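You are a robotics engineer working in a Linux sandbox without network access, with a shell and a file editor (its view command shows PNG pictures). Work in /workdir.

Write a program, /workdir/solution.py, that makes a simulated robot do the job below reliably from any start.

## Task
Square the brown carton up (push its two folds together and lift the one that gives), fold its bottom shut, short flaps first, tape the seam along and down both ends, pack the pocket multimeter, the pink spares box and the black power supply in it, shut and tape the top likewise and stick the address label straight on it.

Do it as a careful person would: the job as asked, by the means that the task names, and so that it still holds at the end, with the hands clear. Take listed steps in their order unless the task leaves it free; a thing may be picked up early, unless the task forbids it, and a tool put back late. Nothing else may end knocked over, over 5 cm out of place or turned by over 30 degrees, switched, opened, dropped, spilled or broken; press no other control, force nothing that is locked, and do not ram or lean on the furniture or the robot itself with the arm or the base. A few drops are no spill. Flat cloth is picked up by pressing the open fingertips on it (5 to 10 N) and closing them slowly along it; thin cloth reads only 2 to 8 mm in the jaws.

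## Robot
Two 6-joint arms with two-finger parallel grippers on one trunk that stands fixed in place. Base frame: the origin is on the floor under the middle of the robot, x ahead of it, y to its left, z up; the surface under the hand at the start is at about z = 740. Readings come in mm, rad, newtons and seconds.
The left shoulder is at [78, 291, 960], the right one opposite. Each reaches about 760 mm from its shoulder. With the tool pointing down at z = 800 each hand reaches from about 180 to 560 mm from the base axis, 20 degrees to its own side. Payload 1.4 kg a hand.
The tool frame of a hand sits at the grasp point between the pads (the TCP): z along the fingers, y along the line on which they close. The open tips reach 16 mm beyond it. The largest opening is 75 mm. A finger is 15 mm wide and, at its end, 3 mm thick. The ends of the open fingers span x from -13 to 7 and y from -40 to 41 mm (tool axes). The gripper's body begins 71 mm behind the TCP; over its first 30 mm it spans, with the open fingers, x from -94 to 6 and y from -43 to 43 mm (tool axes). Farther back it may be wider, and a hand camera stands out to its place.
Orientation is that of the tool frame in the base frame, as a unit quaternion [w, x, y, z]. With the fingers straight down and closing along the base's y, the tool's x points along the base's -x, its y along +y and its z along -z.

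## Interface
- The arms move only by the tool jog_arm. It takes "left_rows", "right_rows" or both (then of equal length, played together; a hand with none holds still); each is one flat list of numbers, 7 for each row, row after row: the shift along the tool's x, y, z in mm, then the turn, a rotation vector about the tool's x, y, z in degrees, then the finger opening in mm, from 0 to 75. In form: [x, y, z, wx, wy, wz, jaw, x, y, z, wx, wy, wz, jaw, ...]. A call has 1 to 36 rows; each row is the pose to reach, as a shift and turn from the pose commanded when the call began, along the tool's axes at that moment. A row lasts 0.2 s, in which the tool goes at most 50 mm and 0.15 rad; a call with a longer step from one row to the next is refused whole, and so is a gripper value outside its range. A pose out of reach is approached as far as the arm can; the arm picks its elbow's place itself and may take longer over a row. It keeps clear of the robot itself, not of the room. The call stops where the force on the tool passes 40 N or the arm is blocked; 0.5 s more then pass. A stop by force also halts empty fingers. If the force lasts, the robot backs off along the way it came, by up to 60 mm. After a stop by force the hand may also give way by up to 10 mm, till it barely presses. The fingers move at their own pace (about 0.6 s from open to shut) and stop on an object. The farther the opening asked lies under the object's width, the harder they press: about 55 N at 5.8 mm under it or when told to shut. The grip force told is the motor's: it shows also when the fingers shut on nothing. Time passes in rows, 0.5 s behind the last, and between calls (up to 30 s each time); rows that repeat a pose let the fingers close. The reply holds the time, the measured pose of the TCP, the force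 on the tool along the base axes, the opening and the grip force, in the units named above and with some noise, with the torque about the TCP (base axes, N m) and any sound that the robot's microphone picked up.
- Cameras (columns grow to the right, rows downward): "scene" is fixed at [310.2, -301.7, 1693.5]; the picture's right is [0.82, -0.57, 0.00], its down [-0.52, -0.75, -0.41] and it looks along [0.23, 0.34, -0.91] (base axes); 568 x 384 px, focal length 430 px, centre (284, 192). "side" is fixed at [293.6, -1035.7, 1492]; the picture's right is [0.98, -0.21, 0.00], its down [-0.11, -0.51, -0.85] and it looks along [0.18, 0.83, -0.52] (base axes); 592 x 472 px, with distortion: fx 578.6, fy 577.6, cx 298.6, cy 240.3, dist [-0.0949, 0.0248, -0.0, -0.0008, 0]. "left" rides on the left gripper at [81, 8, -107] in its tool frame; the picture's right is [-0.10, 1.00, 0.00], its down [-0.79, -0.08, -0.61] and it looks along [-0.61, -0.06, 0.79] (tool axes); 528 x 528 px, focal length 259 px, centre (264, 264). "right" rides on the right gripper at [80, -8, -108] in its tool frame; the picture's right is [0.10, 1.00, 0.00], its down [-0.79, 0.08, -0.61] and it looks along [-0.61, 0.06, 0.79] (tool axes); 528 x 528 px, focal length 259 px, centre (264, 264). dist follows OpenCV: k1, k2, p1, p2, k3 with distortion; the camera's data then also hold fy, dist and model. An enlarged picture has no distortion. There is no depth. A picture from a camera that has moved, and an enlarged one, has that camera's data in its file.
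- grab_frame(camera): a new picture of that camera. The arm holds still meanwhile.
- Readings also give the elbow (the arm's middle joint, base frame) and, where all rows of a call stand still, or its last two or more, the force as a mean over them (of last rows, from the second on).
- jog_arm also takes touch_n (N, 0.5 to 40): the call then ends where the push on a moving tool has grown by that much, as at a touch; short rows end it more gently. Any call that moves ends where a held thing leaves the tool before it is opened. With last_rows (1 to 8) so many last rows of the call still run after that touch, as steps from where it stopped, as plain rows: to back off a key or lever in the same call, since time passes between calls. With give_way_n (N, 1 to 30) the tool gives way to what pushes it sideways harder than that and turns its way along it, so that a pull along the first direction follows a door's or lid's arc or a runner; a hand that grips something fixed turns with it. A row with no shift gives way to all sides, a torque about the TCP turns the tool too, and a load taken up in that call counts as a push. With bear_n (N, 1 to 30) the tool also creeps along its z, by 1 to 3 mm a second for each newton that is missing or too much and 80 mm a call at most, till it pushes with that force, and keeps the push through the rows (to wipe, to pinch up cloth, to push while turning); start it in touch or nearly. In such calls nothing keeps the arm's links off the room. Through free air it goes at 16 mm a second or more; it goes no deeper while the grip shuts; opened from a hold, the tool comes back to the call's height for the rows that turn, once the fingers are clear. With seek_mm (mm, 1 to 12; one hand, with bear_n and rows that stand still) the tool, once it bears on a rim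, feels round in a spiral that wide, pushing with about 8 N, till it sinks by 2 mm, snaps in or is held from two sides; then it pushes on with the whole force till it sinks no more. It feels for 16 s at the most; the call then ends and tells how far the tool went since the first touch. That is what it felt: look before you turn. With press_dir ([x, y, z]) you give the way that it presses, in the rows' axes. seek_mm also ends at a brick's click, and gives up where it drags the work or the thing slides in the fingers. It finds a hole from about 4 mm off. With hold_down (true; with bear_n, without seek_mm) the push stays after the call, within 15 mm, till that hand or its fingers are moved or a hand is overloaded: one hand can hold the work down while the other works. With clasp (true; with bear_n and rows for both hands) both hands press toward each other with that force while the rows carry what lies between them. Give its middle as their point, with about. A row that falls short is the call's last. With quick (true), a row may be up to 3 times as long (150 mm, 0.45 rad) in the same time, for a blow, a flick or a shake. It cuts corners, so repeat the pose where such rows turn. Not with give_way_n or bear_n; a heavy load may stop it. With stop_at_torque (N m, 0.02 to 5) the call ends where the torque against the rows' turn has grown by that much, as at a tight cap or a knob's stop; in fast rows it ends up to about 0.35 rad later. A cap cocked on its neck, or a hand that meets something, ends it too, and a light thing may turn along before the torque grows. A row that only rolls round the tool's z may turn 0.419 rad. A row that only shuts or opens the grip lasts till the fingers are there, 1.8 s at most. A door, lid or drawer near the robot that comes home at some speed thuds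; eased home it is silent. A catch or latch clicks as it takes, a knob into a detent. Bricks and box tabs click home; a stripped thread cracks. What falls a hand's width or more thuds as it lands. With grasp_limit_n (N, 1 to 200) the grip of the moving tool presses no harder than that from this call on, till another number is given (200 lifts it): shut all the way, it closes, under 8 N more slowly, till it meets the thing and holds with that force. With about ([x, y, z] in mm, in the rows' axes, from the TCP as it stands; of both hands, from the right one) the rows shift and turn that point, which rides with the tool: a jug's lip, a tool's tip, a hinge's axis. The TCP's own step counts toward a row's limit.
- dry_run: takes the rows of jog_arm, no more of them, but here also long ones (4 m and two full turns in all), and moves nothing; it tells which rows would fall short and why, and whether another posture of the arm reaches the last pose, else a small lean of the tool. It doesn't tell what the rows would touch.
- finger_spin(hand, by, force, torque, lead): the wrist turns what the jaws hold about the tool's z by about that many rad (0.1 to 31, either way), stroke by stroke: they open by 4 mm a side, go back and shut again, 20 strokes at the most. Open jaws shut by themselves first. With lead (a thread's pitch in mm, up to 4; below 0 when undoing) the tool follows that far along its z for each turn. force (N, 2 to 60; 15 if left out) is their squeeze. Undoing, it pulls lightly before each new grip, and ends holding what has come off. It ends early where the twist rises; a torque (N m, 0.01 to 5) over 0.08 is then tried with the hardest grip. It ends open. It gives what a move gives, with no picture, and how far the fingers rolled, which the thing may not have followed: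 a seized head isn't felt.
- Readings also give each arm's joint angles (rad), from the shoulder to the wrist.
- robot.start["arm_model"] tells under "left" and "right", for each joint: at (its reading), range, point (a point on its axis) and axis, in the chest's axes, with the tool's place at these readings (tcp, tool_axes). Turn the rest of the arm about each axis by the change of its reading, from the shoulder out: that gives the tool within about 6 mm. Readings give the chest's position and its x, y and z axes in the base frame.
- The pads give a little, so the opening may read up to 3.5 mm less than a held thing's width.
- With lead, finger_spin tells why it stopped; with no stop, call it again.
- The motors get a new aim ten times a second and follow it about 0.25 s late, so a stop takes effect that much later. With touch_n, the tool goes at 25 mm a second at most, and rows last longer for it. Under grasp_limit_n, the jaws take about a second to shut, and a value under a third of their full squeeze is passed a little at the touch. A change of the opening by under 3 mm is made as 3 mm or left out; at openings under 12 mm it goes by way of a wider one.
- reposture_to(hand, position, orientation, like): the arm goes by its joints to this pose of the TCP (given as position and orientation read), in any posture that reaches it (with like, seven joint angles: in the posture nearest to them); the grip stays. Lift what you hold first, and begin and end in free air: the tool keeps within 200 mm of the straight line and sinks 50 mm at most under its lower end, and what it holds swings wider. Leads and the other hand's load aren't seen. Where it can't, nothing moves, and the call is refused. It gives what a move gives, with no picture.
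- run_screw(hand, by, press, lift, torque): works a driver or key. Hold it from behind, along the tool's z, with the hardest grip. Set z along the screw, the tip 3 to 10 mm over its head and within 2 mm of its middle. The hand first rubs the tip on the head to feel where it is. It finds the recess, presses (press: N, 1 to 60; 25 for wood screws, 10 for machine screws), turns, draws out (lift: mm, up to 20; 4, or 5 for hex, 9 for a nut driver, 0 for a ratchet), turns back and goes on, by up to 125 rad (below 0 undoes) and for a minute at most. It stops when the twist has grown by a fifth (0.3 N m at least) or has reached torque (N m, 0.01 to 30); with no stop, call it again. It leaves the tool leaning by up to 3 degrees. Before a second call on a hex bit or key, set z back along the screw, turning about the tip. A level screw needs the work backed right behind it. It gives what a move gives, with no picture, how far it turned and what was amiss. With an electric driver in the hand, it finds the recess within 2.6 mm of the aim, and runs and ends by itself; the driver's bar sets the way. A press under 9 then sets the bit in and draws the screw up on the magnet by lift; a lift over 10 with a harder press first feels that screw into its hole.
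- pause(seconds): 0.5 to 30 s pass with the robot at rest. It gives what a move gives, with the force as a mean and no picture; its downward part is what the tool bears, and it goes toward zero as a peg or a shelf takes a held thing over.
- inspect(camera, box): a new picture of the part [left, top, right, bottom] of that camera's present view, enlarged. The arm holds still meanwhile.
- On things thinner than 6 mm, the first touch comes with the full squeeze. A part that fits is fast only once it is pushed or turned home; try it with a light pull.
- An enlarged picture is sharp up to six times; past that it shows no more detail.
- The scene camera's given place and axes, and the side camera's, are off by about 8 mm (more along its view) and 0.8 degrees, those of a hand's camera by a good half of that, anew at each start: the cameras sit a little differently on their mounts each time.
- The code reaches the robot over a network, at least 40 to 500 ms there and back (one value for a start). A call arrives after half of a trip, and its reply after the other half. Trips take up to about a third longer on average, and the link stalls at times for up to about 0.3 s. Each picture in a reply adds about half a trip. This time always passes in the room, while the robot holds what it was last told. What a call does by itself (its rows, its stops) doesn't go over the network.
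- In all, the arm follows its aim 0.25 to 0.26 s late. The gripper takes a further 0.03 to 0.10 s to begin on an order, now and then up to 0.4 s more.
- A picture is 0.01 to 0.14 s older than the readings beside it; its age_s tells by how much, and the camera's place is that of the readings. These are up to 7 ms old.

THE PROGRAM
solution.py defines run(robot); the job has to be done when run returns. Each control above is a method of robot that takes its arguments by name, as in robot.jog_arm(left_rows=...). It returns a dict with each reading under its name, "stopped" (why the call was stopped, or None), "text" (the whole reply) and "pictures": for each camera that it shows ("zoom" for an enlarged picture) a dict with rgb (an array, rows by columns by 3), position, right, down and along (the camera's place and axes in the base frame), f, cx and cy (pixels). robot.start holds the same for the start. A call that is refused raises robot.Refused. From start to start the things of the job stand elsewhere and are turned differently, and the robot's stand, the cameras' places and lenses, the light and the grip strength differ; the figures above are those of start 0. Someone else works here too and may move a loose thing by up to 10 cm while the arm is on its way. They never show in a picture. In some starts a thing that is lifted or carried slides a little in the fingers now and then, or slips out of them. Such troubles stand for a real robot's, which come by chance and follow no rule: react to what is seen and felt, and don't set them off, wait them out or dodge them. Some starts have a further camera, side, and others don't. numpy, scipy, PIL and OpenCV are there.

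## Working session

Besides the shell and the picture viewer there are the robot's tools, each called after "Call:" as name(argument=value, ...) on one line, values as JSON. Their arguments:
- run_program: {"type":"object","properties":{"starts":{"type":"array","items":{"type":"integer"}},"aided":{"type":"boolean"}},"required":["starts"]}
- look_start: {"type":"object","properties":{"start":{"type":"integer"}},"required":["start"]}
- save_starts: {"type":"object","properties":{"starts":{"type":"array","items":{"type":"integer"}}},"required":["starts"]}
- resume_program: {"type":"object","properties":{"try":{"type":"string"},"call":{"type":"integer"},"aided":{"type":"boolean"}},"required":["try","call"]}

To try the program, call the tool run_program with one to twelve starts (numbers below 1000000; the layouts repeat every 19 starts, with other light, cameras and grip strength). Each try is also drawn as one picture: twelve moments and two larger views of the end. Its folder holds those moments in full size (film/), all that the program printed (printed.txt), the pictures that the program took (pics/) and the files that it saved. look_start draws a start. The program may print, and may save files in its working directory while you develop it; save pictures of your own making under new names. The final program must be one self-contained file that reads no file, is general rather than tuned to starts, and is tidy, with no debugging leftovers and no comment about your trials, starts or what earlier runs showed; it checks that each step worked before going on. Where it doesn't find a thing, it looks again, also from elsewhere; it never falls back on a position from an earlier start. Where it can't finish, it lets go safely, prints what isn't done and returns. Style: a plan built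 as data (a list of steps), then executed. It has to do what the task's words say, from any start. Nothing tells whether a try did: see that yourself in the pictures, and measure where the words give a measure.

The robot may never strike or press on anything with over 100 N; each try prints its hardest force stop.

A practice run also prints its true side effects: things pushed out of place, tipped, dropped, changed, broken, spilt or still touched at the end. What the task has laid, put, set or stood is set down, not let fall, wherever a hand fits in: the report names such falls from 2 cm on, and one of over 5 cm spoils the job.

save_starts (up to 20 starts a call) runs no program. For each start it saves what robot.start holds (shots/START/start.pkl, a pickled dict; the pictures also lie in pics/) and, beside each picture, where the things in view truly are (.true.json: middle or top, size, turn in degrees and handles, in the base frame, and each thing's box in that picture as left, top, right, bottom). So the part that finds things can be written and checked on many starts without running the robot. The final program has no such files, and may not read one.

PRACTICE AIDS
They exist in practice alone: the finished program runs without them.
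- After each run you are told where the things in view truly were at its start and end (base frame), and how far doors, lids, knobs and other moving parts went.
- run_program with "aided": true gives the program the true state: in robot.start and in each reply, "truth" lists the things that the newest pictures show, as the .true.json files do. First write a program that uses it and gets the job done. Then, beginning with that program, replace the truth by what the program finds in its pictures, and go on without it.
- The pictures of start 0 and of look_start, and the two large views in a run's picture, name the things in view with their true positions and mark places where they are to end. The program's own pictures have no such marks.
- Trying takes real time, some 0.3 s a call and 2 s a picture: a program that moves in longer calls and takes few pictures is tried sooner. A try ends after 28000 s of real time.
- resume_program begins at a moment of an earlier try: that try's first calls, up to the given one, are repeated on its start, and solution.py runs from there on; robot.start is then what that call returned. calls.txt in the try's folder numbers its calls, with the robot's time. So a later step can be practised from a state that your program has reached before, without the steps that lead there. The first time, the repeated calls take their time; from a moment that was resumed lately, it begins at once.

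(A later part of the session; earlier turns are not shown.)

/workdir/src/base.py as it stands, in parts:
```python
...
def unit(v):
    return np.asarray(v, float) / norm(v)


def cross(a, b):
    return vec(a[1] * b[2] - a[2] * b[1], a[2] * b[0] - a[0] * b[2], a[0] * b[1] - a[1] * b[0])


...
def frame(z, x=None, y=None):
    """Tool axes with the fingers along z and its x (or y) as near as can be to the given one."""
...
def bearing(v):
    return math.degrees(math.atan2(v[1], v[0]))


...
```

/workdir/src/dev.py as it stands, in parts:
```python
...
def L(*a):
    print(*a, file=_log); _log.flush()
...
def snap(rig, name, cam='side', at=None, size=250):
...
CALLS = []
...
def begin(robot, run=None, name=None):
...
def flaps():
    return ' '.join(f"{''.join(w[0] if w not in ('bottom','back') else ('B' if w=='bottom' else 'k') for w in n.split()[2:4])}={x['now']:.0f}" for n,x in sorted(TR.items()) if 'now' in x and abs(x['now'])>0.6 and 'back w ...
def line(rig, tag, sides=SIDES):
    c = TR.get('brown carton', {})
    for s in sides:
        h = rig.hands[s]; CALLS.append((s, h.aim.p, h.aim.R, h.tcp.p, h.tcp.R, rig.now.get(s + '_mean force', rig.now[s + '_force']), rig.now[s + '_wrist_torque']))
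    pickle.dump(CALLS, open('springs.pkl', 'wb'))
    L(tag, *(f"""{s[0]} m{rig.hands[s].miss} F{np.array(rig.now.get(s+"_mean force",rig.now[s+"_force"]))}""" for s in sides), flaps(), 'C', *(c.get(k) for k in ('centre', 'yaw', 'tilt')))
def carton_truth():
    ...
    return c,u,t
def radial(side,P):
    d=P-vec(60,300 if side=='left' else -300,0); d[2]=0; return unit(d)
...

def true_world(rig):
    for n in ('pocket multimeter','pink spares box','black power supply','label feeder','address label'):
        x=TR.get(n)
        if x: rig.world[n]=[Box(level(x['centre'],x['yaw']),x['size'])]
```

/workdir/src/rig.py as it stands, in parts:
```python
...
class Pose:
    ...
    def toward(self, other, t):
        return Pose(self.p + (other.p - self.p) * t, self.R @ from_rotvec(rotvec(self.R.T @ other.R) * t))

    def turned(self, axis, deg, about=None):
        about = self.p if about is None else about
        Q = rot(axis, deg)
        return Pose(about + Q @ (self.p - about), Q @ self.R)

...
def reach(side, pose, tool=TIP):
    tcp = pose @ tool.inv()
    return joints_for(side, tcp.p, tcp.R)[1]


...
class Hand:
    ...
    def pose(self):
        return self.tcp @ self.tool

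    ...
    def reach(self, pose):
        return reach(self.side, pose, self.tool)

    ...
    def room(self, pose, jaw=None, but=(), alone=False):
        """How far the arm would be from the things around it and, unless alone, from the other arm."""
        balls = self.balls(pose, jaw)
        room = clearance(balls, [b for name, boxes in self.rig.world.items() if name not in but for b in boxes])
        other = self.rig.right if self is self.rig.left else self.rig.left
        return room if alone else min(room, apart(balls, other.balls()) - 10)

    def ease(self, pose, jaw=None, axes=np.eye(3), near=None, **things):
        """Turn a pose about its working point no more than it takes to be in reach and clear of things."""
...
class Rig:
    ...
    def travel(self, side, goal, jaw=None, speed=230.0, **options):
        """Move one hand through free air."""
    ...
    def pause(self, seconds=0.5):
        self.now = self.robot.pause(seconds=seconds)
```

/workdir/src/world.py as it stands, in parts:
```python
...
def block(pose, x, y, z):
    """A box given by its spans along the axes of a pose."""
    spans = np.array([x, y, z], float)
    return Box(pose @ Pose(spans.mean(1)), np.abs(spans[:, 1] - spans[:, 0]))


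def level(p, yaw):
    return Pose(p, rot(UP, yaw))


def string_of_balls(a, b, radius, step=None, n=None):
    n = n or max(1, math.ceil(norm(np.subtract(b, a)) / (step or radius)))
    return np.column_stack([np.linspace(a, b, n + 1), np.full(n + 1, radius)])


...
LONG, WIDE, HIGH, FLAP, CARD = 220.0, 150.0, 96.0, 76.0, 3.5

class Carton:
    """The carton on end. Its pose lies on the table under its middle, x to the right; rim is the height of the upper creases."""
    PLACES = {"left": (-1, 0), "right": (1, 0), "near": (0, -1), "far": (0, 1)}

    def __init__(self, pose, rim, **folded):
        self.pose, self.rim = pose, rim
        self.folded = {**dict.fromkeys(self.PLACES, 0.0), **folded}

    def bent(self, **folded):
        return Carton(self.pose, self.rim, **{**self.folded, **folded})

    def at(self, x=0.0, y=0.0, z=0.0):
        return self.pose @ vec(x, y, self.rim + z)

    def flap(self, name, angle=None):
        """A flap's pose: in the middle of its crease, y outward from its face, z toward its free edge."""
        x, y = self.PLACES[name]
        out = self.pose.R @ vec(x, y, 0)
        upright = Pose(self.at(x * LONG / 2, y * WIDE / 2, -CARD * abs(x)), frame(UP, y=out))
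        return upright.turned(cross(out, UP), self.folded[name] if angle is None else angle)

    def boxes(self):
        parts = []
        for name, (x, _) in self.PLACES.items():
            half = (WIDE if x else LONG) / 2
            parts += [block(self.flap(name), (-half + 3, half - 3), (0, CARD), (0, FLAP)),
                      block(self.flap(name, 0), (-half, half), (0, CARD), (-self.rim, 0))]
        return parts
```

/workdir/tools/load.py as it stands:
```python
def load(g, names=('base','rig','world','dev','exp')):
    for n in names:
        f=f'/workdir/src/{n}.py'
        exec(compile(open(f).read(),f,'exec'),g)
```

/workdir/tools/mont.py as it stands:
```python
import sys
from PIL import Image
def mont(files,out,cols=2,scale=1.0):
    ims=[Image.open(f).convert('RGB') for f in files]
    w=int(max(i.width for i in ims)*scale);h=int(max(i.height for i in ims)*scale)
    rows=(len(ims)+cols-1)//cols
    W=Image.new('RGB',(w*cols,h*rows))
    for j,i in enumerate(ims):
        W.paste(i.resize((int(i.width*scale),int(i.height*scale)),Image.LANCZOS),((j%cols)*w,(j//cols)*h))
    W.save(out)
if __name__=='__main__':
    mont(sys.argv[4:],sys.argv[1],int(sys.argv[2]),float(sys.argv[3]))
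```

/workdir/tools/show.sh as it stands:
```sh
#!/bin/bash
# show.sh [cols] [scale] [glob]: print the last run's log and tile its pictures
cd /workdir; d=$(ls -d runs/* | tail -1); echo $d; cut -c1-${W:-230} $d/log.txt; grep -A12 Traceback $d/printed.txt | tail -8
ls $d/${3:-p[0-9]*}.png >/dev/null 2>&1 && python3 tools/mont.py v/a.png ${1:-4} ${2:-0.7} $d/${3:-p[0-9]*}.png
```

```bash
cd /workdir
python3 - <<'E'
import re
p='/workdir/src/world.py'; s=open(p).read()
s=s[:s.index('class Carton:')]+'''class Carton:
    """The opened carton. Its pose lies in the middle of its lower end, x to the right, z to its upper end;
    rim is the height of the upper creases, and folded tells how far the upper flaps are bent in."""
    PLACES = {"left": (-1, 0), "right": (1, 0), "near": (0, -1), "far": (0, 1)}

    def __init__(self, pose, rim, **folded):
        self.pose, self.rim = pose, rim
        self.folded = {**dict.fromkeys(self.PLACES, 0.0), **folded}
        self.u, self.t = pose.R[:, 0], cross(UP, pose.R[:, 0])

    def bent(self, **folded):
        return Carton(self.pose, self.rim, **{**self.folded, **folded})

    def moved(self, pose):
        return Carton(pose, self.rim, **self.folded)

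    def at(self, x=0.0, y=0.0, z=0.0):
        return self.pose @ vec(x, y, self.rim + z)

    def flap(self, name, angle=None):
        """A flap's pose: in the middle of its crease, y outward from its face, z toward its free edge."""
        x, y = self.PLACES[name]
        out, up = self.pose.R @ vec(x, y, 0), self.pose.R[:, 2]
        upright = Pose(self.at(x * LONG / 2, y * WIDE / 2, -CARD * abs(x)), frame(up, y=out))
        return upright.turned(cross(out, up), self.folded[name] if angle is None else angle)

    def boxes(self):
        parts = []
        for name, (x, _) in self.PLACES.items():
            half = (WIDE if x else LONG) / 2
            parts += [block(self.flap(name), (-half + 3, half - 3), (0, CARD), (0, FLAP)),
                      block(self.flap(name, 0), (-half, half), (0, CARD), (CARD * abs(x) - self.rim, 0))]
        return parts


def lying(place, rim):
    """The carton on its side with the upper end toward the robot; place is on the table under the middle of its walls."""
    return Carton(place @ Pose((0, rim - HIGH / 2, WIDE / 2 + CARD), rot((1, 0, 0), 90)), rim)


ON_FLAPS, ON_BOTTOM = HIGH + FLAP, HIGH + CARD
ROLLER = Pose((105, -61, 0))
HANDLE = vec(-88, -25, -4)
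GUN_BALLS = np.vstack([[(28 * cos(a), 28 * sin(a), 0, 27) for a in range(0, 360, 45)],
                       string_of_balls((-175, -25, 0), (-60, -25, 0), 16), string_of_balls((105, -61, -20), (105, -61, 16), 12),
                       string_of_balls((88, -38, -22), (88, -38, 20), 7), string_of_balls((-55, -40, -27), (95, -60, -27), 5, 15)])


def gun_boxes(gun):
    """The tape gun's axes: from the middle of the roll, x to its nose, z along the roll's axis, away from its plate."""
    return [block(gun, (-55, 55), (-55, 55), (-30, 26)), block(gun, (-186, -55), (-37, -13), (-30, 16)),
            block(gun, (50, 118), (-74, -25), (-30, 26))]
'''
open(p,'w').write(s)
E
cat > src/steps.py <<'E'
def pointing(p, toward, lean):
    """Fingers that lean from straight down toward a level direction, with the camera behind them."""
    return Pose(p, frame(toward * sin(lean) - UP * cos(lean), x=-toward * cos(lean) - UP * sin(lean)))


def shoulder(side):
    return vec(60, 300 if side == "left" else -300, 960)


def outward(side, p):
    return unit((p - shoulder(side)) * vec(1, 1, 0))


def upright_as_can_be(side, p, rise=100):
    poses = [pointing(p, outward(side, p), lean) for lean in range(0, 70, 5)]
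    return next((g for g in poses if min(reach(side, g), reach(side, g + UP * rise)) > 0.35), poses[-1])


def slack(key):
    """The same key without any push."""
    return {k: v * 0 if k.endswith("_push") else v for k, v in key.items()}


def park(job, *sides):
    for side in sides:
        place = vec(300, 380 if side == "left" else -480, 1010)
        job.rig.travel(side, upright_as_can_be(side, place, 0) @ TIP.inv() @ job.rig.hands[side].tool)


def stand_up(job, place):
    """Pinch the upper long flap of the lying carton and swing the carton onto its lower end."""
    rig, hand, box = job.rig, job.left, job.box
    pinch = Pose((-20, CARD / 2, 56), frame((sin(45), 0, -cos(45)), x=(-cos(45), 0, -sin(45))))
    hand.use(Pose((0, 0, 0)))
    flat = box.flap("far") @ pinch
    entries = [(tilt, flat.turned(-box.u, tilt)) for tilt in (15, 20, 25, 30, 35)]
    tilt, entry = next((e for e in entries if hand.room(e[1] @ Pose((0, 0, -70)), 45) > 15 and hand.reach(e[1]) > 0.3), entries[-1])
    rig.travel("left", entry @ Pose((0, 0, -70)), 45)
    rig.go({"left": entry}, speed=80)
    rig.go({"left": flat.turned(-box.u, tilt, box.pose @ vec(0, -WIDE / 2, 0)), "left_jaw": 0}, speed=50, rest=5, grasp_limit_n=20)
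    note("pinch", hand.width)
    start, end = box.flap("far"), Carton(place, box.rim).flap("far")
    middle = start.toward(end, 0.53)
    middle.p[2] = TABLE + math.hypot(box.rim, WIDE) + 14
    del rig.world["carton"]
    rig.go({"left": middle @ pinch}, {"left": end.turned(end.R[:, 0], 15) @ pinch + UP * 45}, {"left": end @ pinch + UP * 15}, speed=80, turn=25)
    rig.go({"left": end @ pinch - UP * 2}, speed=30)
    note("down", hand.width)
    rig.go({"left": end @ pinch}, {"left_jaw": 30, "rows": 3}, {"left": end @ pinch @ Pose((0, 0, -80))}, speed=80)
    hand.use(TIP)
    job.know(Carton(place, box.rim))


def flap_keys(job, flaps, angles, force, lean, shift, radius):
    """Keys by which each hand's closed fingertips follow a flap from outside through these angles."""
    keys = []
    for angle, gap in [(0, 40), (0, 12)] + [(a, 3) for a in angles]:
        key = {}
        for side, name in flaps.items():
            box = job.seen[side]
            inward, face = box.u * (1 if side == "left" else -1), box.flap(name, angle)
            want = pointing(face @ vec(0, CARD + gap, radius) - inward * shift, inward, min(lean, 168 - angle))
            key[side] = job.rig.hands[side].ease(want, 0, near=keys[-1][side] if keys else None,
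                                                 carton=box.bent(**dict.fromkeys(flaps.values(), angle)).boxes())
            key[side + "_push"] = -face.R[:, 1] * force * min(1, angle / 35)
        keys.append(key)
    return keys


def fold_short_flaps(job, deepest):
    """Both at once, and far past flat, so that they spring back to about flat."""
    rig = job.rig
    job.see_carton(*SIDES)
    keys = flap_keys(job, {"left": "left", "right": "right"}, (10, 25, 45, 65, 85, 105, 120, 135, deepest), 3.8, 33, 0, 56)
    for side in SIDES:
        rig.travel(side, keys[0][side], 0)
    rig.go(*keys[1:], speed=70)
    note("deep")
    rig.pause(12)
    rig.go(*[slack(k) for k in keys[-2:4:-1]], {s: keys[5][s] + UP * 45 for s in SIDES}, speed=100)
    job.know(job.box.bent(left=90, right=90))


def fold_long_flaps(job):
    rig = job.rig
    job.see_carton(*SIDES)
    keys = flap_keys(job, {"left": "far", "right": "near"}, (10, 25, 45, 65, 80, 92), 7.0, 48, 20, 58)
    for side in SIDES:
        rig.travel(side, keys[0][side], 0)
    rig.go(*keys[1:], speed=60)
    note("flat")
    rig.pause(10)
    rig.go(*[slack(k) for k in keys[-2:3:-1]], {s: keys[4][s] + UP * 25 for s in SIDES}, speed=80)
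    job.know(job.box.bent(near=52, far=52))


def hold_flaps(job):
    """Press both long flaps flat with the left hand's open fingers, near the left end."""
    rig, box = job.rig, job.seen["left"]

    def key(angle, gap, force):
        _, y, z = box.pose.inv() @ (box.flap("far", angle) @ vec(0, CARD + gap, 56))
        return {"left": pointing(box.pose @ vec(-70, 0, z), box.u, 45), "left_jaw": 2 * y - 3, "left_push": -UP * force}

    first = key(44, 8, 0)
    rig.travel("left", first["left"] + UP * 25, first["left_jaw"])
    rig.go(first, key(52, 2, 0), key(64, 2, 6), key(80, 2, 12), key(90, 2, 15), speed=40)
    job.know(job.box.bent(near=90, far=90))


def handle_grip(camera_ahead=True):
    """The TCP in the gun's axes."""
    return Pose(HANDLE, frame((sin(10), 0, -cos(10)), x=(1 if camera_ahead else -1, 0, 0)))


def take_gun(job):
    rig, hand = job.rig, job.right
    job.see_gun()
    hand.use(Pose((0, 0, 0)))
    grip = job.gun @ handle_grip()
    rig.travel("right", grip @ Pose((0, 0, -70)), 60)
    rig.go({"right": grip}, speed=80)
    rig.grip("right", 0, grasp_limit_n=200)
    note("gun", hand.width)
    del rig.world["gun"]
    hand.carried = np.column_stack([handle_grip().inv() @ GUN_BALLS[:, :3], GUN_BALLS[:, 3]])
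    hand.use(handle_grip().inv() @ ROLLER, (4.0, vec(-105, 50, -5)))
    rig.go({"right": hand.goal + UP * 60}, speed=80)


def put_gun_down(job):
    rig, hand = job.rig, job.right
    rest = job.gun @ ROLLER
    rig.travel("right", rest + UP * 60)
    rig.go({"right": rest + UP * 12}, {"right": rest, "speed": 30}, speed=80)
    hand.use(Pose((0, 0, 0)))
    hand.carried = None
    rig.go({"right": hand.goal}, {"right_jaw": 50, "rows": 4}, {"right": hand.goal @ Pose((0, 0, -70))}, speed=80)
    hand.use(TIP)
    rig.world["gun"] = gun_boxes(job.gun)


def roller_at(box, x, y, z, tilt):
    """The roller's pose over the seam; at tilt 0 the gun's nose points down, at more toward the carton's left."""
    nose = -UP * cos(tilt) - box.u * sin(tilt)
    return Pose(box.at(x, y, z), frame(-box.t, x=nose))


def tape(job):
    """One strip: up the right end, along the seam and down the left end."""
    rig, gun, box = job.rig, job.right, job.seen["right"]
    u, wall, top = box.u, LONG / 2 + CARD + 12, CARD + 12
    off = job.roller_offset()

    def key(x, z, tilt, push=(0, 0)):
        return {"right": roller_at(box, x, 0, z, tilt) - off, "right_push": u * push[0] + UP * push[1]}

    def run(*keys, speed=40):
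        nonlocal off
        rig.go(*keys, speed=speed)
        off = off + box.t * 0.7 * (box.t @ (gun.pose.p + off - box.at()))
        note("tape", box.pose.inv() @ gun.pose.p - UP * box.rim)

    rig.travel("right", key(wall + 30, -52, 12)["right"])
    run(key(wall + 8, -52, 12))
    run(key(wall - 4, -52, 12), key(wall - 4, -52, 12, (-5, 0)))
    run(key(wall - 4, -20, 12, (-5, 0)))
    run(key(wall - 4, 0, 12, (-4, 0)), key(wall - 4, top + 8, 12, (-2.5, 0)))
    run(key(98, top + 8, 8), key(98, top, 5, (0, -8)))
    run(key(55, top, -5, (0, -9)))
    run(key(15, top, -10, (0, -9)))
    hold_aside(job)
    run(key(-45, top, -28, (0, -9)))
    run(key(-105, top, -46, (0, -9)))
    run(key(-wall - 8, top, -50, (0, -6)), key(-wall - 20, top, -52, (0, -1)), key(-wall - 12, -8, -54))
    run(key(-wall + 2, -10, -54), key(-wall + 2, -10, -54, (5, 0)))
    run(key(-wall + 2, -52, -54, (5, 0)))
    run(key(-wall - 15, -54, -50), key(-wall - 30, -56, -30))
    run(key(-wall - 80, -56, -20))
    rig.go({"right": gun.goal + UP * 110}, speed=120)
    rig.go({"left": job.left.goal + UP * 10, "left_push": UP * 0}, {"left": job.left.goal @ Pose((0, 0, -60))}, speed=80)


def hold_aside(job):
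    """Take the left hand off the seam and let it steady the carton from the far side."""
    rig, box = job.rig, job.seen["left"]
    fingers = unit(box.u * 0.58 - box.t - UP)
    hold = Pose(box.at(-75, 55, CARD), rot(fingers, -45) @ frame(fingers, x=-box.u))
    rig.go({"left": job.left.goal + UP * 8, "left_push": UP * 0}, {"left": job.left.goal + UP * 35 - box.u * 15}, speed=60)
    rig.travel("left", hold + UP * 35, 0)
    rig.go({"left": hold - UP * 3}, {"left_push": -UP * 11}, speed=50)


def clasp_keys(box, gap, force):
    """Closed fingertips of both hands at the end walls of the carton, which stands on its flaps."""
    key = {}
    for side, s in zip(SIDES, (1, -1)):
        key[side] = pointing(box.pose @ vec(-s * (LONG / 2 + CARD + gap), -45, 114), box.u * s, 66)
        key[side + "_push"] = box.u * s * force
    return key


def lay_down(job, place):
    """Clasp the carton by its ends, carry it to place and roll it away over its far edge onto its side."""
    rig, box = job.rig, job.box
    job.see_carton(*SIDES)
    grips = lambda gap, force: {k: v for s in SIDES for k, v in clasp_keys(job.seen[s], gap, force).items() if k.startswith(s)}
    for side in SIDES:
        rig.travel(side, grips(30, 0)[side], 0)
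    rig.go(grips(-4, 0), grips(-4, 7), speed=40)
    note("clasp")
    del rig.world["carton"]
    edge = place @ vec(0, WIDE / 2 + CARD, 0)
    rolled = lambda angle, rise=0: box.moved(place.turned(-place.R[:, 0], angle, edge) + UP * rise)
    rig.go(clasp_keys(box.moved(box.pose + UP * 4), -4, 7), clasp_keys(rolled(0, 4), -4, 7), speed=60, turn=15)
    note("there")
    for angles in ((0, 15, 30), (45, 60), (75, 90)):
        rig.go(*[clasp_keys(rolled(a, 1), -4, 7) for a in angles], speed=60)
        note("roll", angles[-1])
    rig.go(clasp_keys(rolled(90, -3), -4, 7), clasp_keys(rolled(90, -3), 0, 0), clasp_keys(rolled(90), 35, 0), speed=60)
    job.know(lying(level(edge + place.R[:, 1] * (ON_FLAPS - HIGH / 2), bearing(place.R[:, 0])), ON_BOTTOM))
E
cat > src/exp.py <<'E'
# truth-fed stand-in for the eyes (dev only)
def note(*a):
    rig=JOB[0].rig; line(rig,' '.join(str(np.round(x,1)) if not isinstance(x,str) else x for x in a)+' '+' '.join(x[7:] for x in rig.now['text'].splitlines() if x.startswith('heard')))
JOB=[None]
class Job:
    def __init__(self,rig,state=None):
        self.rig,self.left,self.right=rig,rig.left,rig.right; JOB[0]=self; self.seen={}
        true_world(rig); self.__dict__.update(state or {})
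        if 'box' in self.__dict__: self.know(self.box)
    def mark(self,name): mark(self.rig,name,**{k:v for k,v in self.__dict__.items() if k not in('rig','left','right')})
    def know(self,box):
        self.box=box; self.seen=dict.fromkeys(SIDES,box); self.rig.world['carton']=box.boxes()
    def see_carton(self,*sides):
        if FAKE: return
        a,b=(vec(*TR[f'brown carton {s} wall']['centre']) for s in SIDES); c=(a+b)/2; place=level((c[0],c[1],TABLE),TR['brown carton']['yaw'])
        if place.R[:,0]@self.box.u<0: place=place.turned(UP,180)
        box=self.box.moved(place if self.box.pose.R[2,2]>0.7 else lying(place,self.box.rim).pose); L('   seen off by',box.pose.gap(self.box.pose)); self.know(box)
    def see_gun(self):
        x=TR['blue tape gun']; self.gun=level(x['centre'],x['yaw'])@Pose((33,10,1)); self.rig.world['gun']=gun_boxes(self.gun)
    def roller_offset(self): return self.box.t*15
FAKE=os.getcwd()=='/tmp/fake'
E
sed -i "s/names=('base','rig','world','dev','exp')/names=('base','rig','world','steps','dev','exp')/" tools/load.py
python3 - <<'E'
p='/workdir/src/dev.py'; s=open(p).read()
s=s[:s.index('def radial(')]+s[s.index('def true_world'):]
s=s.replace("""L(tag, *(f\"\"\"{s[0]} m{rig.hands[s].miss} F{np.array(rig.now.get(s+"_mean force",rig.now[s+"_force"]))}\"\"\" for s in sides)""","""L(tag, *(f\"\"\"{s[0]} m{np.round(rig.hands[s].miss).astype(int)} F{np.round(rig.now.get(s+"_mean force",rig.now[s+"_force"])).astype(int)}\"\"\".replace('  ',' ').replace('[ ','[') for s in sides)""")
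s=s.replace("    pickle.dump(CALLS, open('springs.pkl', 'wb'))\n","").replace("'C', *(c.get(k) for k in ('centre', 'yaw', 'tilt')))","'C', *(int(v) for v in [*c.get('centre',()),c.get('yaw',0),c.get('tilt',0)]))")
open(p,'w').write(s)
E
cat > solution.py <<'E'
import sys; sys.path.insert(0,'/workdir/tools')
from load import load; load(globals())
def run(robot):
    rig,S=begin(robot,'019','square'); job=Job(rig)
    job.know(lying(level((403,-128,TABLE),-92),ON_FLAPS)); u=job.box.u
    rig.go({'left':rig.left.goal+(-u*15+UP*50),'right':rig.right.goal+u*20}); park(job,'right')
    stand_up(job,level((420,-150,TABLE),-50)); fold_short_flaps(job,152); note('short'); fold_long_flaps(job); note('long')
    if FAKE: TR['blue tape gun']=dict(centre=[470,-500,769],yaw=35)
    take_gun(job); job.see_carton(); hold_flaps(job); note('held'); job.mark('held')
    tape(job); job.mark('taped'); put_gun_down(job); note('gun'); job.mark('gun')
    snap(rig,'taped','side',job.box.at(0,0,-30),170)
    g=rig.left.ease(pointing(job.box.at(-260,0,60),job.box.u,45),0); rig.travel('left',g,75); snap(rig,'taped','left',job.box.at(-113,0,-20),110)
    lay_down(job,level((350,-200,TABLE),-75)); job.mark('laid'); snap(rig,'laid','side',job.box.at(0,0,-30),250)
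E
python3 tools/fake.py
```

```text
LOW ROOM right call 1 row 17 -1.86 [-70.1  69.  975.4] [  90.2   83.7   62.   194.6   36.1 -166.7] [207, 6, 36]
LOW ROOM right call 2 row 0 -1.7 [-44.5  48.6 972.8] [  85.    76.7   78.6  185.6   31.8 -162.1] [207, 272, 27]
LOW ROOM right call 13 row 9 -0.03 [ 459.8 -201.3  998.9] [  10.    30.5   60.8   89.4   66.6 -108.3] [207, 80, 7]
LOW ROOM right call 15 row 0 -0.01 [ 451.1 -202.5 1006.6] [   9.6   27.3   64.    88.5   65.6 -108.1] [207, 272, 89]Traceback (most recent call last):
  File "/workdir/tools/fake.py", line 36, in <module>
    g['run'](Fake()); print('fake ok')
    ~~~~~~~~^^^^^^^^
  File "/workdir/solution.py", line 13, in run
    lay_down(job,level((350,-200,TABLE),-75)); job.mark('laid'); snap(rig,'laid','side',job.box.at(0,0,-30),250)
    ~~~~~~~~^^^^^^^^^^^^^^^^^^^^^^^^^^^^^^^^^
  File "/workdir/src/steps.py", line 209, in lay_down
    rig.travel(side, grips(30, 0)[side], 0)
    ~~~~~~~~~~^^^^^^^^^^^^^^^^^^^^^^^^^^^^^
  File "/workdir/src/rig.py", line 271, in travel
    keys = [{side: p, side + "_push": np.zeros(3), side + "_jaw": jaw} for p in self.way(side, goal, jaw)]
                                                                                ~~~~~~~~^^^^^^^^^^^^^^^^^
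  File "/workdir/src/rig.py", line 255, in way
    raise Trouble(f"no free way for the {side} hand")
<run_path>.Trouble: no free way for the right hand
```

```bash
cd /workdir && python3 - <<'E'
p='/workdir/src/steps.py'; s=open(p).read()
s=s.replace("keys[-2:4:-1]], {s: keys[5][s] + UP * 45 for s in SIDES}, speed=100)","keys[-2:4:-1]], speed=100)")
s=s[:s.index('def clasp_keys')]+'''def clasp_keys(job, stages):
    """Keys for the closed fingertips of both hands at the carton's end walls; a stage is (carton by side, gap, force)."""
    keys = []
    for boxes, gap, force in stages:
        key = {}
        for side, s in zip(SIDES, (1, -1)):
            box = boxes[side]
            want = pointing(box.pose @ vec(-s * (LONG / 2 + CARD + 2), -45, 114), box.u * s, 68)
            want = job.rig.hands[side].ease(want, 0, near=keys[-1][side] if keys else None, carton=box.boxes())
            key[side], key[side + "_push"] = want - box.u * s * (gap - 2), box.u * s * force
        keys.append(key)
    return keys


def lay_down(job, place):
    """Clasp the carton by its ends, carry it to place and roll it away over its far edge onto its side."""
    rig, box = job.rig, job.box
    job.see_carton(*SIDES)
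    edge = place @ vec(0, WIDE / 2 + CARD, 0)
    rolled = lambda angle, rise: dict.fromkeys(SIDES, box.moved(place.turned(-place.R[:, 0], angle, edge) + UP * rise))
    keys = clasp_keys(job, [(job.seen, 30, 0), (job.seen, -4, 0), (job.seen, -4, 7), (rolled(0, 2), -4, 7)]
                      + [(rolled(a, 1), -4, 7) for a in range(15, 91, 15)]
                      + [(rolled(90, -3), -4, 7), (rolled(90, -3), 0, 0), (rolled(90, 0), 35, 0)])
    L([[round(math.degrees(math.acos(abs(k[s].R[:,2]@place.R[:,0])))) for k in keys] for s in SIDES])
    for side in SIDES:
        rig.travel(side, keys[0][side], 0)
    rig.go(*keys[1:3], speed=40)
    note("clasp")
    del rig.world["carton"]
    for part in (keys[3:4], keys[4:6], keys[6:8], keys[8:10], keys[10:]):
        rig.go(*part, speed=60, turn=20)
        note("roll")
    job.know(lying(level(edge + place.R[:, 1] * (ON_FLAPS - HIGH / 2), bearing(place.R[:, 0])), ON_BOTTOM))
'''
open(p,'w').write(s)
E
sed -i "s/job=Job(rig)$/job=Job(rig); rig.left.bias=np.zeros(6); rig.right.bias=np.zeros(6)/" solution.py; python3 tools/fake.py; tail -9 /tmp/fake/log.txt | head -2 | cut -c1-200
```

```text
LOW ROOM right call 51 row 32 0.03 [ 478.2 -301.1  864.7] [ -16.1   52.9   66.2   86.4   34.2 -112. ] [207, 272, 219]
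LOW ROOM right call 57 row 5 -0.17 [ 572.1 -306.6  873.1] [ -15.6   75.1   22.3   97.9   26.8 -115.6] [207, 224, 13]
fake ok
MARK gun call 87
[[33, 33, 33, 22, 22, 22, 22, 22, 22, 22, 22, 22, 22], [34, 34, 34, 38, 39, 38, 37, 36, 35, 35, 34, 34, 34]]
```

```bash
cd /workdir && python3 - <<'E'
p='/workdir/src/steps.py'; s=open(p).read()
s=s.replace("""want - box.u * s * (gap - 2), box.u * s * force""","""want - (want.R[:, 2] if gap > 0 else box.u * s) * (gap - 2), box.u * s * force""")
s=s.replace("    L([[round(math.degrees(math.acos(abs(k[s].R[:,2]@place.R[:,0])))) for k in keys] for s in SIDES])\n","")
open(p,'w').write(s)
E
python3 tools/fake.py
```

```text
LOW ROOM right call 51 row 31 0.02 [ 460.3 -303.8  878.9] [ -17.2   48.1   71.7   87.    34.6 -113.6] [207, 272, 218]
LOW ROOM right call 57 row 6 -0.08 [ 559.5 -304.1  887.4] [ -15.7   66.    37.3   92.4   26.8 -115.9] [207, 223, 13]
fake ok
```

Call:
resume_program(try="019_start10", call=37, aided=true)

```text
start 10: the program ran to its end; ended at 288 s after 63 calls; force stops 0; side effects: none; picture: runs/039_start10/film.png
truly, at the start (base frame, mm): brown carton middle [430.0, -145.0, 742.0], turned -79.0 degrees; pocket multimeter middle [382.0, 202.0, 754.0], turned -12.0 degrees; brown carton inside top [389.0, -154.0, 818.0], turned -79.0 degrees; pink spares box middle [331.0, 70.0, 754.0], turned -5.0 degrees; black power supply middle [424.0, 75.0, 755.0], turned 140.0 degrees; address label middle [557.0, 225.0, 815.0], turned -106.0 degrees; brown carton left bottom flap middle [343.0, -127.0, 748.0], turned to 0.0 degrees (shut 90.0, open 0.0); brown carton front bottom flap middle [346.0, -162.0, 742.0], turned to 0.0 degrees (shut 90.0, open 0.0); brown carton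 left wall middle [423.0, -111.0, 748.0], turned to 2.0 degrees (shut 90.0, open 0.0); brown carton left top flap middle [504.0, -95.0, 748.0], turned to 0.0 degrees (shut 90.0, open 0.0); brown carton front top flap middle [515.0, -129.0, 742.0], turned to 0.0 degrees (shut 90.0, open 0.0); brown carton back bottom flap middle [374.0, -309.0, 751.0], turned to 0.0 degrees (shut 90.0, open 0.0); brown carton back wall middle [459.0, -293.0, 751.0], turned to 178.0 degrees (shut 90.0, open 0.0); label feeder middle [582.0, 218.0, 777.0], turned -106.0 degrees; brown carton right bottom flap middle [385.0, -343.0, 744.0], turned to -0.0 degrees (shut 90.0, open 0.0); brown carton right wall middle [466.0, -327.0, 744.0], turned to 2.0 degrees (shut 90.0, open 0.0)
truly, at the end (base frame, mm): brown carton middle [675.0, -132.0, 790.0], turned -89.0 degrees; pocket multimeter middle [382.0, 202.0, 754.0], turned -12.0 degrees; brown carton inside top [599.0, -134.0, 748.0], turned -89.0 degrees; pink spares box middle [331.0, 70.0, 754.0], turned -5.0 degrees; black power supply middle [425.0, 77.0, 755.0], turned 140.0 degrees; address label middle [557.0, 225.0, 815.0], turned -106.0 degrees; brown carton right top flap middle [602.0, -249.0, 872.0], turned to -0.0 degrees (shut 90.0, open 0.0); brown carton left top flap middle [596.0, -25.0, 872.0], turned to -0.0 degrees (shut 90.0, open 0.0); brown carton right wall middle [601.0, -249.0, 790.0], turned to 87.4 degrees (shut 90.0, open 0.0); brown carton left wall middle [596.0, -25.0, 790.0], turned to 87.4 degrees (shut 90.0, open 0.0); brown carton back top flap middle [523.0, -142.0, 876.0], turned to 1.0 degrees (shut 90.0, open 0.0); brown carton right bottom flap middle [599.0, -211.0, 746.0], turned to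 90.0 degrees (shut 90.0, open 0.0); brown carton back wall middle [522.0, -142.0, 790.0], turned to 92.6 degrees (shut 90.0, open 0.0); brown carton left bottom flap middle [599.0, -63.0, 746.0], turned to 90.0 degrees (shut 90.0, open 0.0); blue tape gun middle [484.0, -482.0, 769.0], turned 36.0 degrees; brown carton front top flap middle [675.0, -132.0, 876.0], turned to 0.9 degrees (shut 90.0, open 0.0)
truly, parts that move: brown carton left bottom flap turns from 90 (shut) to 0 (open) degrees: 0 at the start, 0 to 144.5 on the way, 90 at the end; brown carton front bottom flap turns from 90 (shut) to 0 (open) degrees: 0 at the start, -1.4 to 90.4 on the way, 90.3 at the end; brown carton left wall turns from 90 (shut) to 0 (open) degrees: 2 at the start, 2 to 89.8 on the way, 87.4 at the end; brown carton left top flap turns from 90 (shut) to 0 (open) degrees: 0 at the start, 0 to 0 on the way, -0 at the end; brown carton front top flap turns from 90 (shut) to 0 (open) degrees: 0 at the start, 0 to 1.4 on the way, 0.9 at the end; brown carton back bottom flap turns from 90 (shut) to 0 (open) degrees: 0 at the start, -2.1 to 90.3 on the way, 90.3 at the end; brown carton back wall turns from 90 (shut) to 0 (open) degrees: 178 at the start, 90.2 to 178 on the way, 92.6 at the end; brown carton right bottom flap turns from 90 (shut) to 0 (open) degrees: -0 at the start, -0 to 142 on the way, 90 at the end
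```

```bash
cd /workdir && W=190 tools/show.sh 3 0.9
```

```text
runs/039_start10
pinch 3.0  l m[-1 1 -2] F[1 -2 -2] r m[0 0 -1] F[0 0 0] kB=-2 lw=87 C 414 -121 790 -94 22
down 3.0  l m[0 2 0] F[2 -1 1] r m[0 0 -1] F[1 0 -1] kB=2 lw=86 C 356 -185 864 -52 90
   seen off by (8.06225774829855, 1.999999999999994)
deep  l m[4 -4 7] F[3 -5 8] r m[5 -1 0] F[3 2 2] kB=-1 kt=1 fB=-1 ft=1 lB=144 lw=87 rB=142 C 359 -189 864 -52 90
short  l m[0 0 -1] F[1 0 -2] r m[-1 0 -2] F[2 0 0] kB=-1 kt=1 fB=-1 lB=94 lw=87 rB=95 C 359 -189 864 -52 90
   seen off by (3.2015621187164243, 0.0)
flat  l m[7 6 1] F[1 3 10] r m[0 -3 -1] F[-1 -2 7] kB=90 fB=88 ft=1 lB=90 lw=87 rB=90 C 362 -192 864 -50 90
long  l m[0 0 0] F[-1 1 -2] r m[0 0 0] F[-2 0 -1] kB=53 fB=52 ft=1 lB=89 lw=87 rB=89 C 362 -191 864 -50 90
gun 21.8  l m[1 0 0] F[0 0 0] r m[-1 1 1] F[-1 0 2] kB=53 fB=52 ft=1 lB=89 lw=87 rB=89 C 362 -191 864 -50 90
   seen off by (1.5, 1.999999999999994)
held  l m[-10  9 -10] F[-3 4 22] r m[0 -1 -1] F[1 -1 -5] kB=90 kt=1 fB=90 lB=90 lw=87 rB=90 C 363 -190 864 -50 90
MARK held call 63
tape [131.3 -16.1 -51.6]  l m[-10  9 -9] F[-3 4 22] r m[-2 1 0] F[3 -2 -3] kB=90 kt=1 fB=90 lB=90 lw=87 rB=90 C 363 -190 864 -50 90
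tape [113.5 -16.5 -50.5]  l m[-10  9 -10] F[-3 4 22] r m[-7 5 1] F[4 -4 -3] kB=90 kt=1 fB=90 lB=90 lw=87 rB=90 C 363 -190 864 -50 90
tape [112.9 -16.6 -22.6] rip l m[-10  9 -10] F[-3 3 22] r m[-9 4 -3] F[3 -4 -6] kB=90 kt=1 fB=90 lB=90 lw=87 rB=90 C 363 -190 864 -50 90
tape [ 97.  -15.1  26. ]  l m[-10  9 -9] F[-3 4 22] r m[-20 15  3] F[-2 0 -6] kB=90 kt=1 fB=90 lB=90 lw=87 rB=90 C 363 -190 864 -50 90
tape [95.7 -7.7 15. ] rip l m[-10  9 -9] F[-3 4 22] r m[-3 1 0] F[2 -1 6] kB=90 kt=1 fB=90 lB=90 lw=87 rB=90 C 363 -190 864 -50 90
tape [63.2 -9.6  9.4] rip l m[-10  9 -9] F[-3 4 22] r m[2 -9 -6] F[3 -1 4] kB=90 kt=1 fB=90 lB=90 lw=87 rB=90 C 363 -190 864 -50 90
tape [ 20.1 -11.    6.7] rip, rip l m[-10  9 -9] F[-3 3 22] r m[-4 -10 -9] F[2 0 4] kB=90 kt=1 fB=90 lB=90 lw=87 rB=90 C 363 -190 864 -50 90
tape [-41.7  -7.5   5.2] rip, rip l m[-2 -1 2] F[1 -1 13] r m[-7 -10 -10] F[1 -1 5] kB=90 kt=1 fB=90 lB=90 lw=87 rB=90 C 363 -190 864 -50 90
tape [-99.3   3.9   8.8] rip, rip l m[-2 -1 2] F[1 0 12] r m[-3 -10 -7] F[1 -2 3] kB=90 kt=1 fB=90 lB=90 lw=87 rB=90 C 363 -190 864 -50 90
tape [-139.1   18.6   -7.7]  l m[-2 -1 2] F[1 0 13] r m[-1 1 0] F[0 0 -3] kB=90 kt=1 fB=90 lB=90 lw=87 rB=90 C 363 -190 864 -50 90
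tape [-117.2   16.2   -7. ]  l m[-2 -1 2] F[-3 1 12] r m[3 -6 3] F[-3 5 -3] kB=90 kt=1 fB=90 lB=90 lw=87 rB=90 C 363 -190 864 -50 90
tape [-117.9   16.9  -47.5]  l m[-2 -1 2] F[-3 1 12] r m[2 -6 5] F[-3 3 -2] kB=90 kt=1 fB=90 lB=90 lw=87 rB=90 C 363 -190 864 -50 90
tape [-156.    23.2  -53.6]  l m[-2 -1 2] F[-2 0 13] r m[1 1 2] F[0 1 -5] kB=90 kt=1 fB=90 lB=90 lw=87 rB=90 C 363 -190 864 -50 90
tape [-206.6   22.5  -53.9] snap l m[-2 -1 2] F[-2 1 12] r m[1 2 2] F[0 0 -6] kB=90 kt=1 fB=90 lB=90 lw=87 rB=90 C 363 -190 864 -50 90
MARK taped call 83
gun  l m[0 0 2] F[-2 0 0] r m[0 0 -2] F[0 0 -1] kB=90 kt=1 fB=90 lB=90 lw=87 rB=90 C 363 -190 864 -50 90
MARK gun call 87
   seen off by (1.8027756377319946, 0.0)
clasp  l m[-1 3 -4] F[-7 8 0] r m[4 -3 -1] F[9 -9 1] kB=90 kt=1 fB=90 lB=90 lw=87 rB=90 C 366 -191 864 -49 90
roll  l m[1 1 -1] F[-3 10 1] r m[1 -2 -3] F[4 -9 -1] kB=90 kt=1 fB=90 ft=1 lB=90 lw=87 rB=90 C 296 -215 864 -73 90
roll  l m[3 2 2] F[-3 9 -1] r m[-2 -4 -4] F[-1 -7 0] kB=90 kt=1 fB=90 ft=1 lB=90 lw=87 rB=90 C 298 -211 864 -75 90
roll  l m[5 -9 18] F[-3 1 0] r m[-10 13 10] F[-3 1 2] kB=90 kt=1 fB=90 ft=1 lB=90 lw=87 rB=90 C 321 -203 864 -69 90
roll  l m[4 -9 16] F[-3 1 1] r m[4 24 32] F[0 2 9] kB=90 kt=2 fB=90 ft=1 lB=90 lw=87 rB=90 C 374 -182 912 -69 112
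roll  l m[0 0 -1] F[2 -1 -1] r m[-1 3 -2] F[3 -2 0] kB=90 kt=1 fB=90 ft=1 lB=90 lw=87 rB=90 C 675 -132 790 -89 90
MARK laid call 99
```

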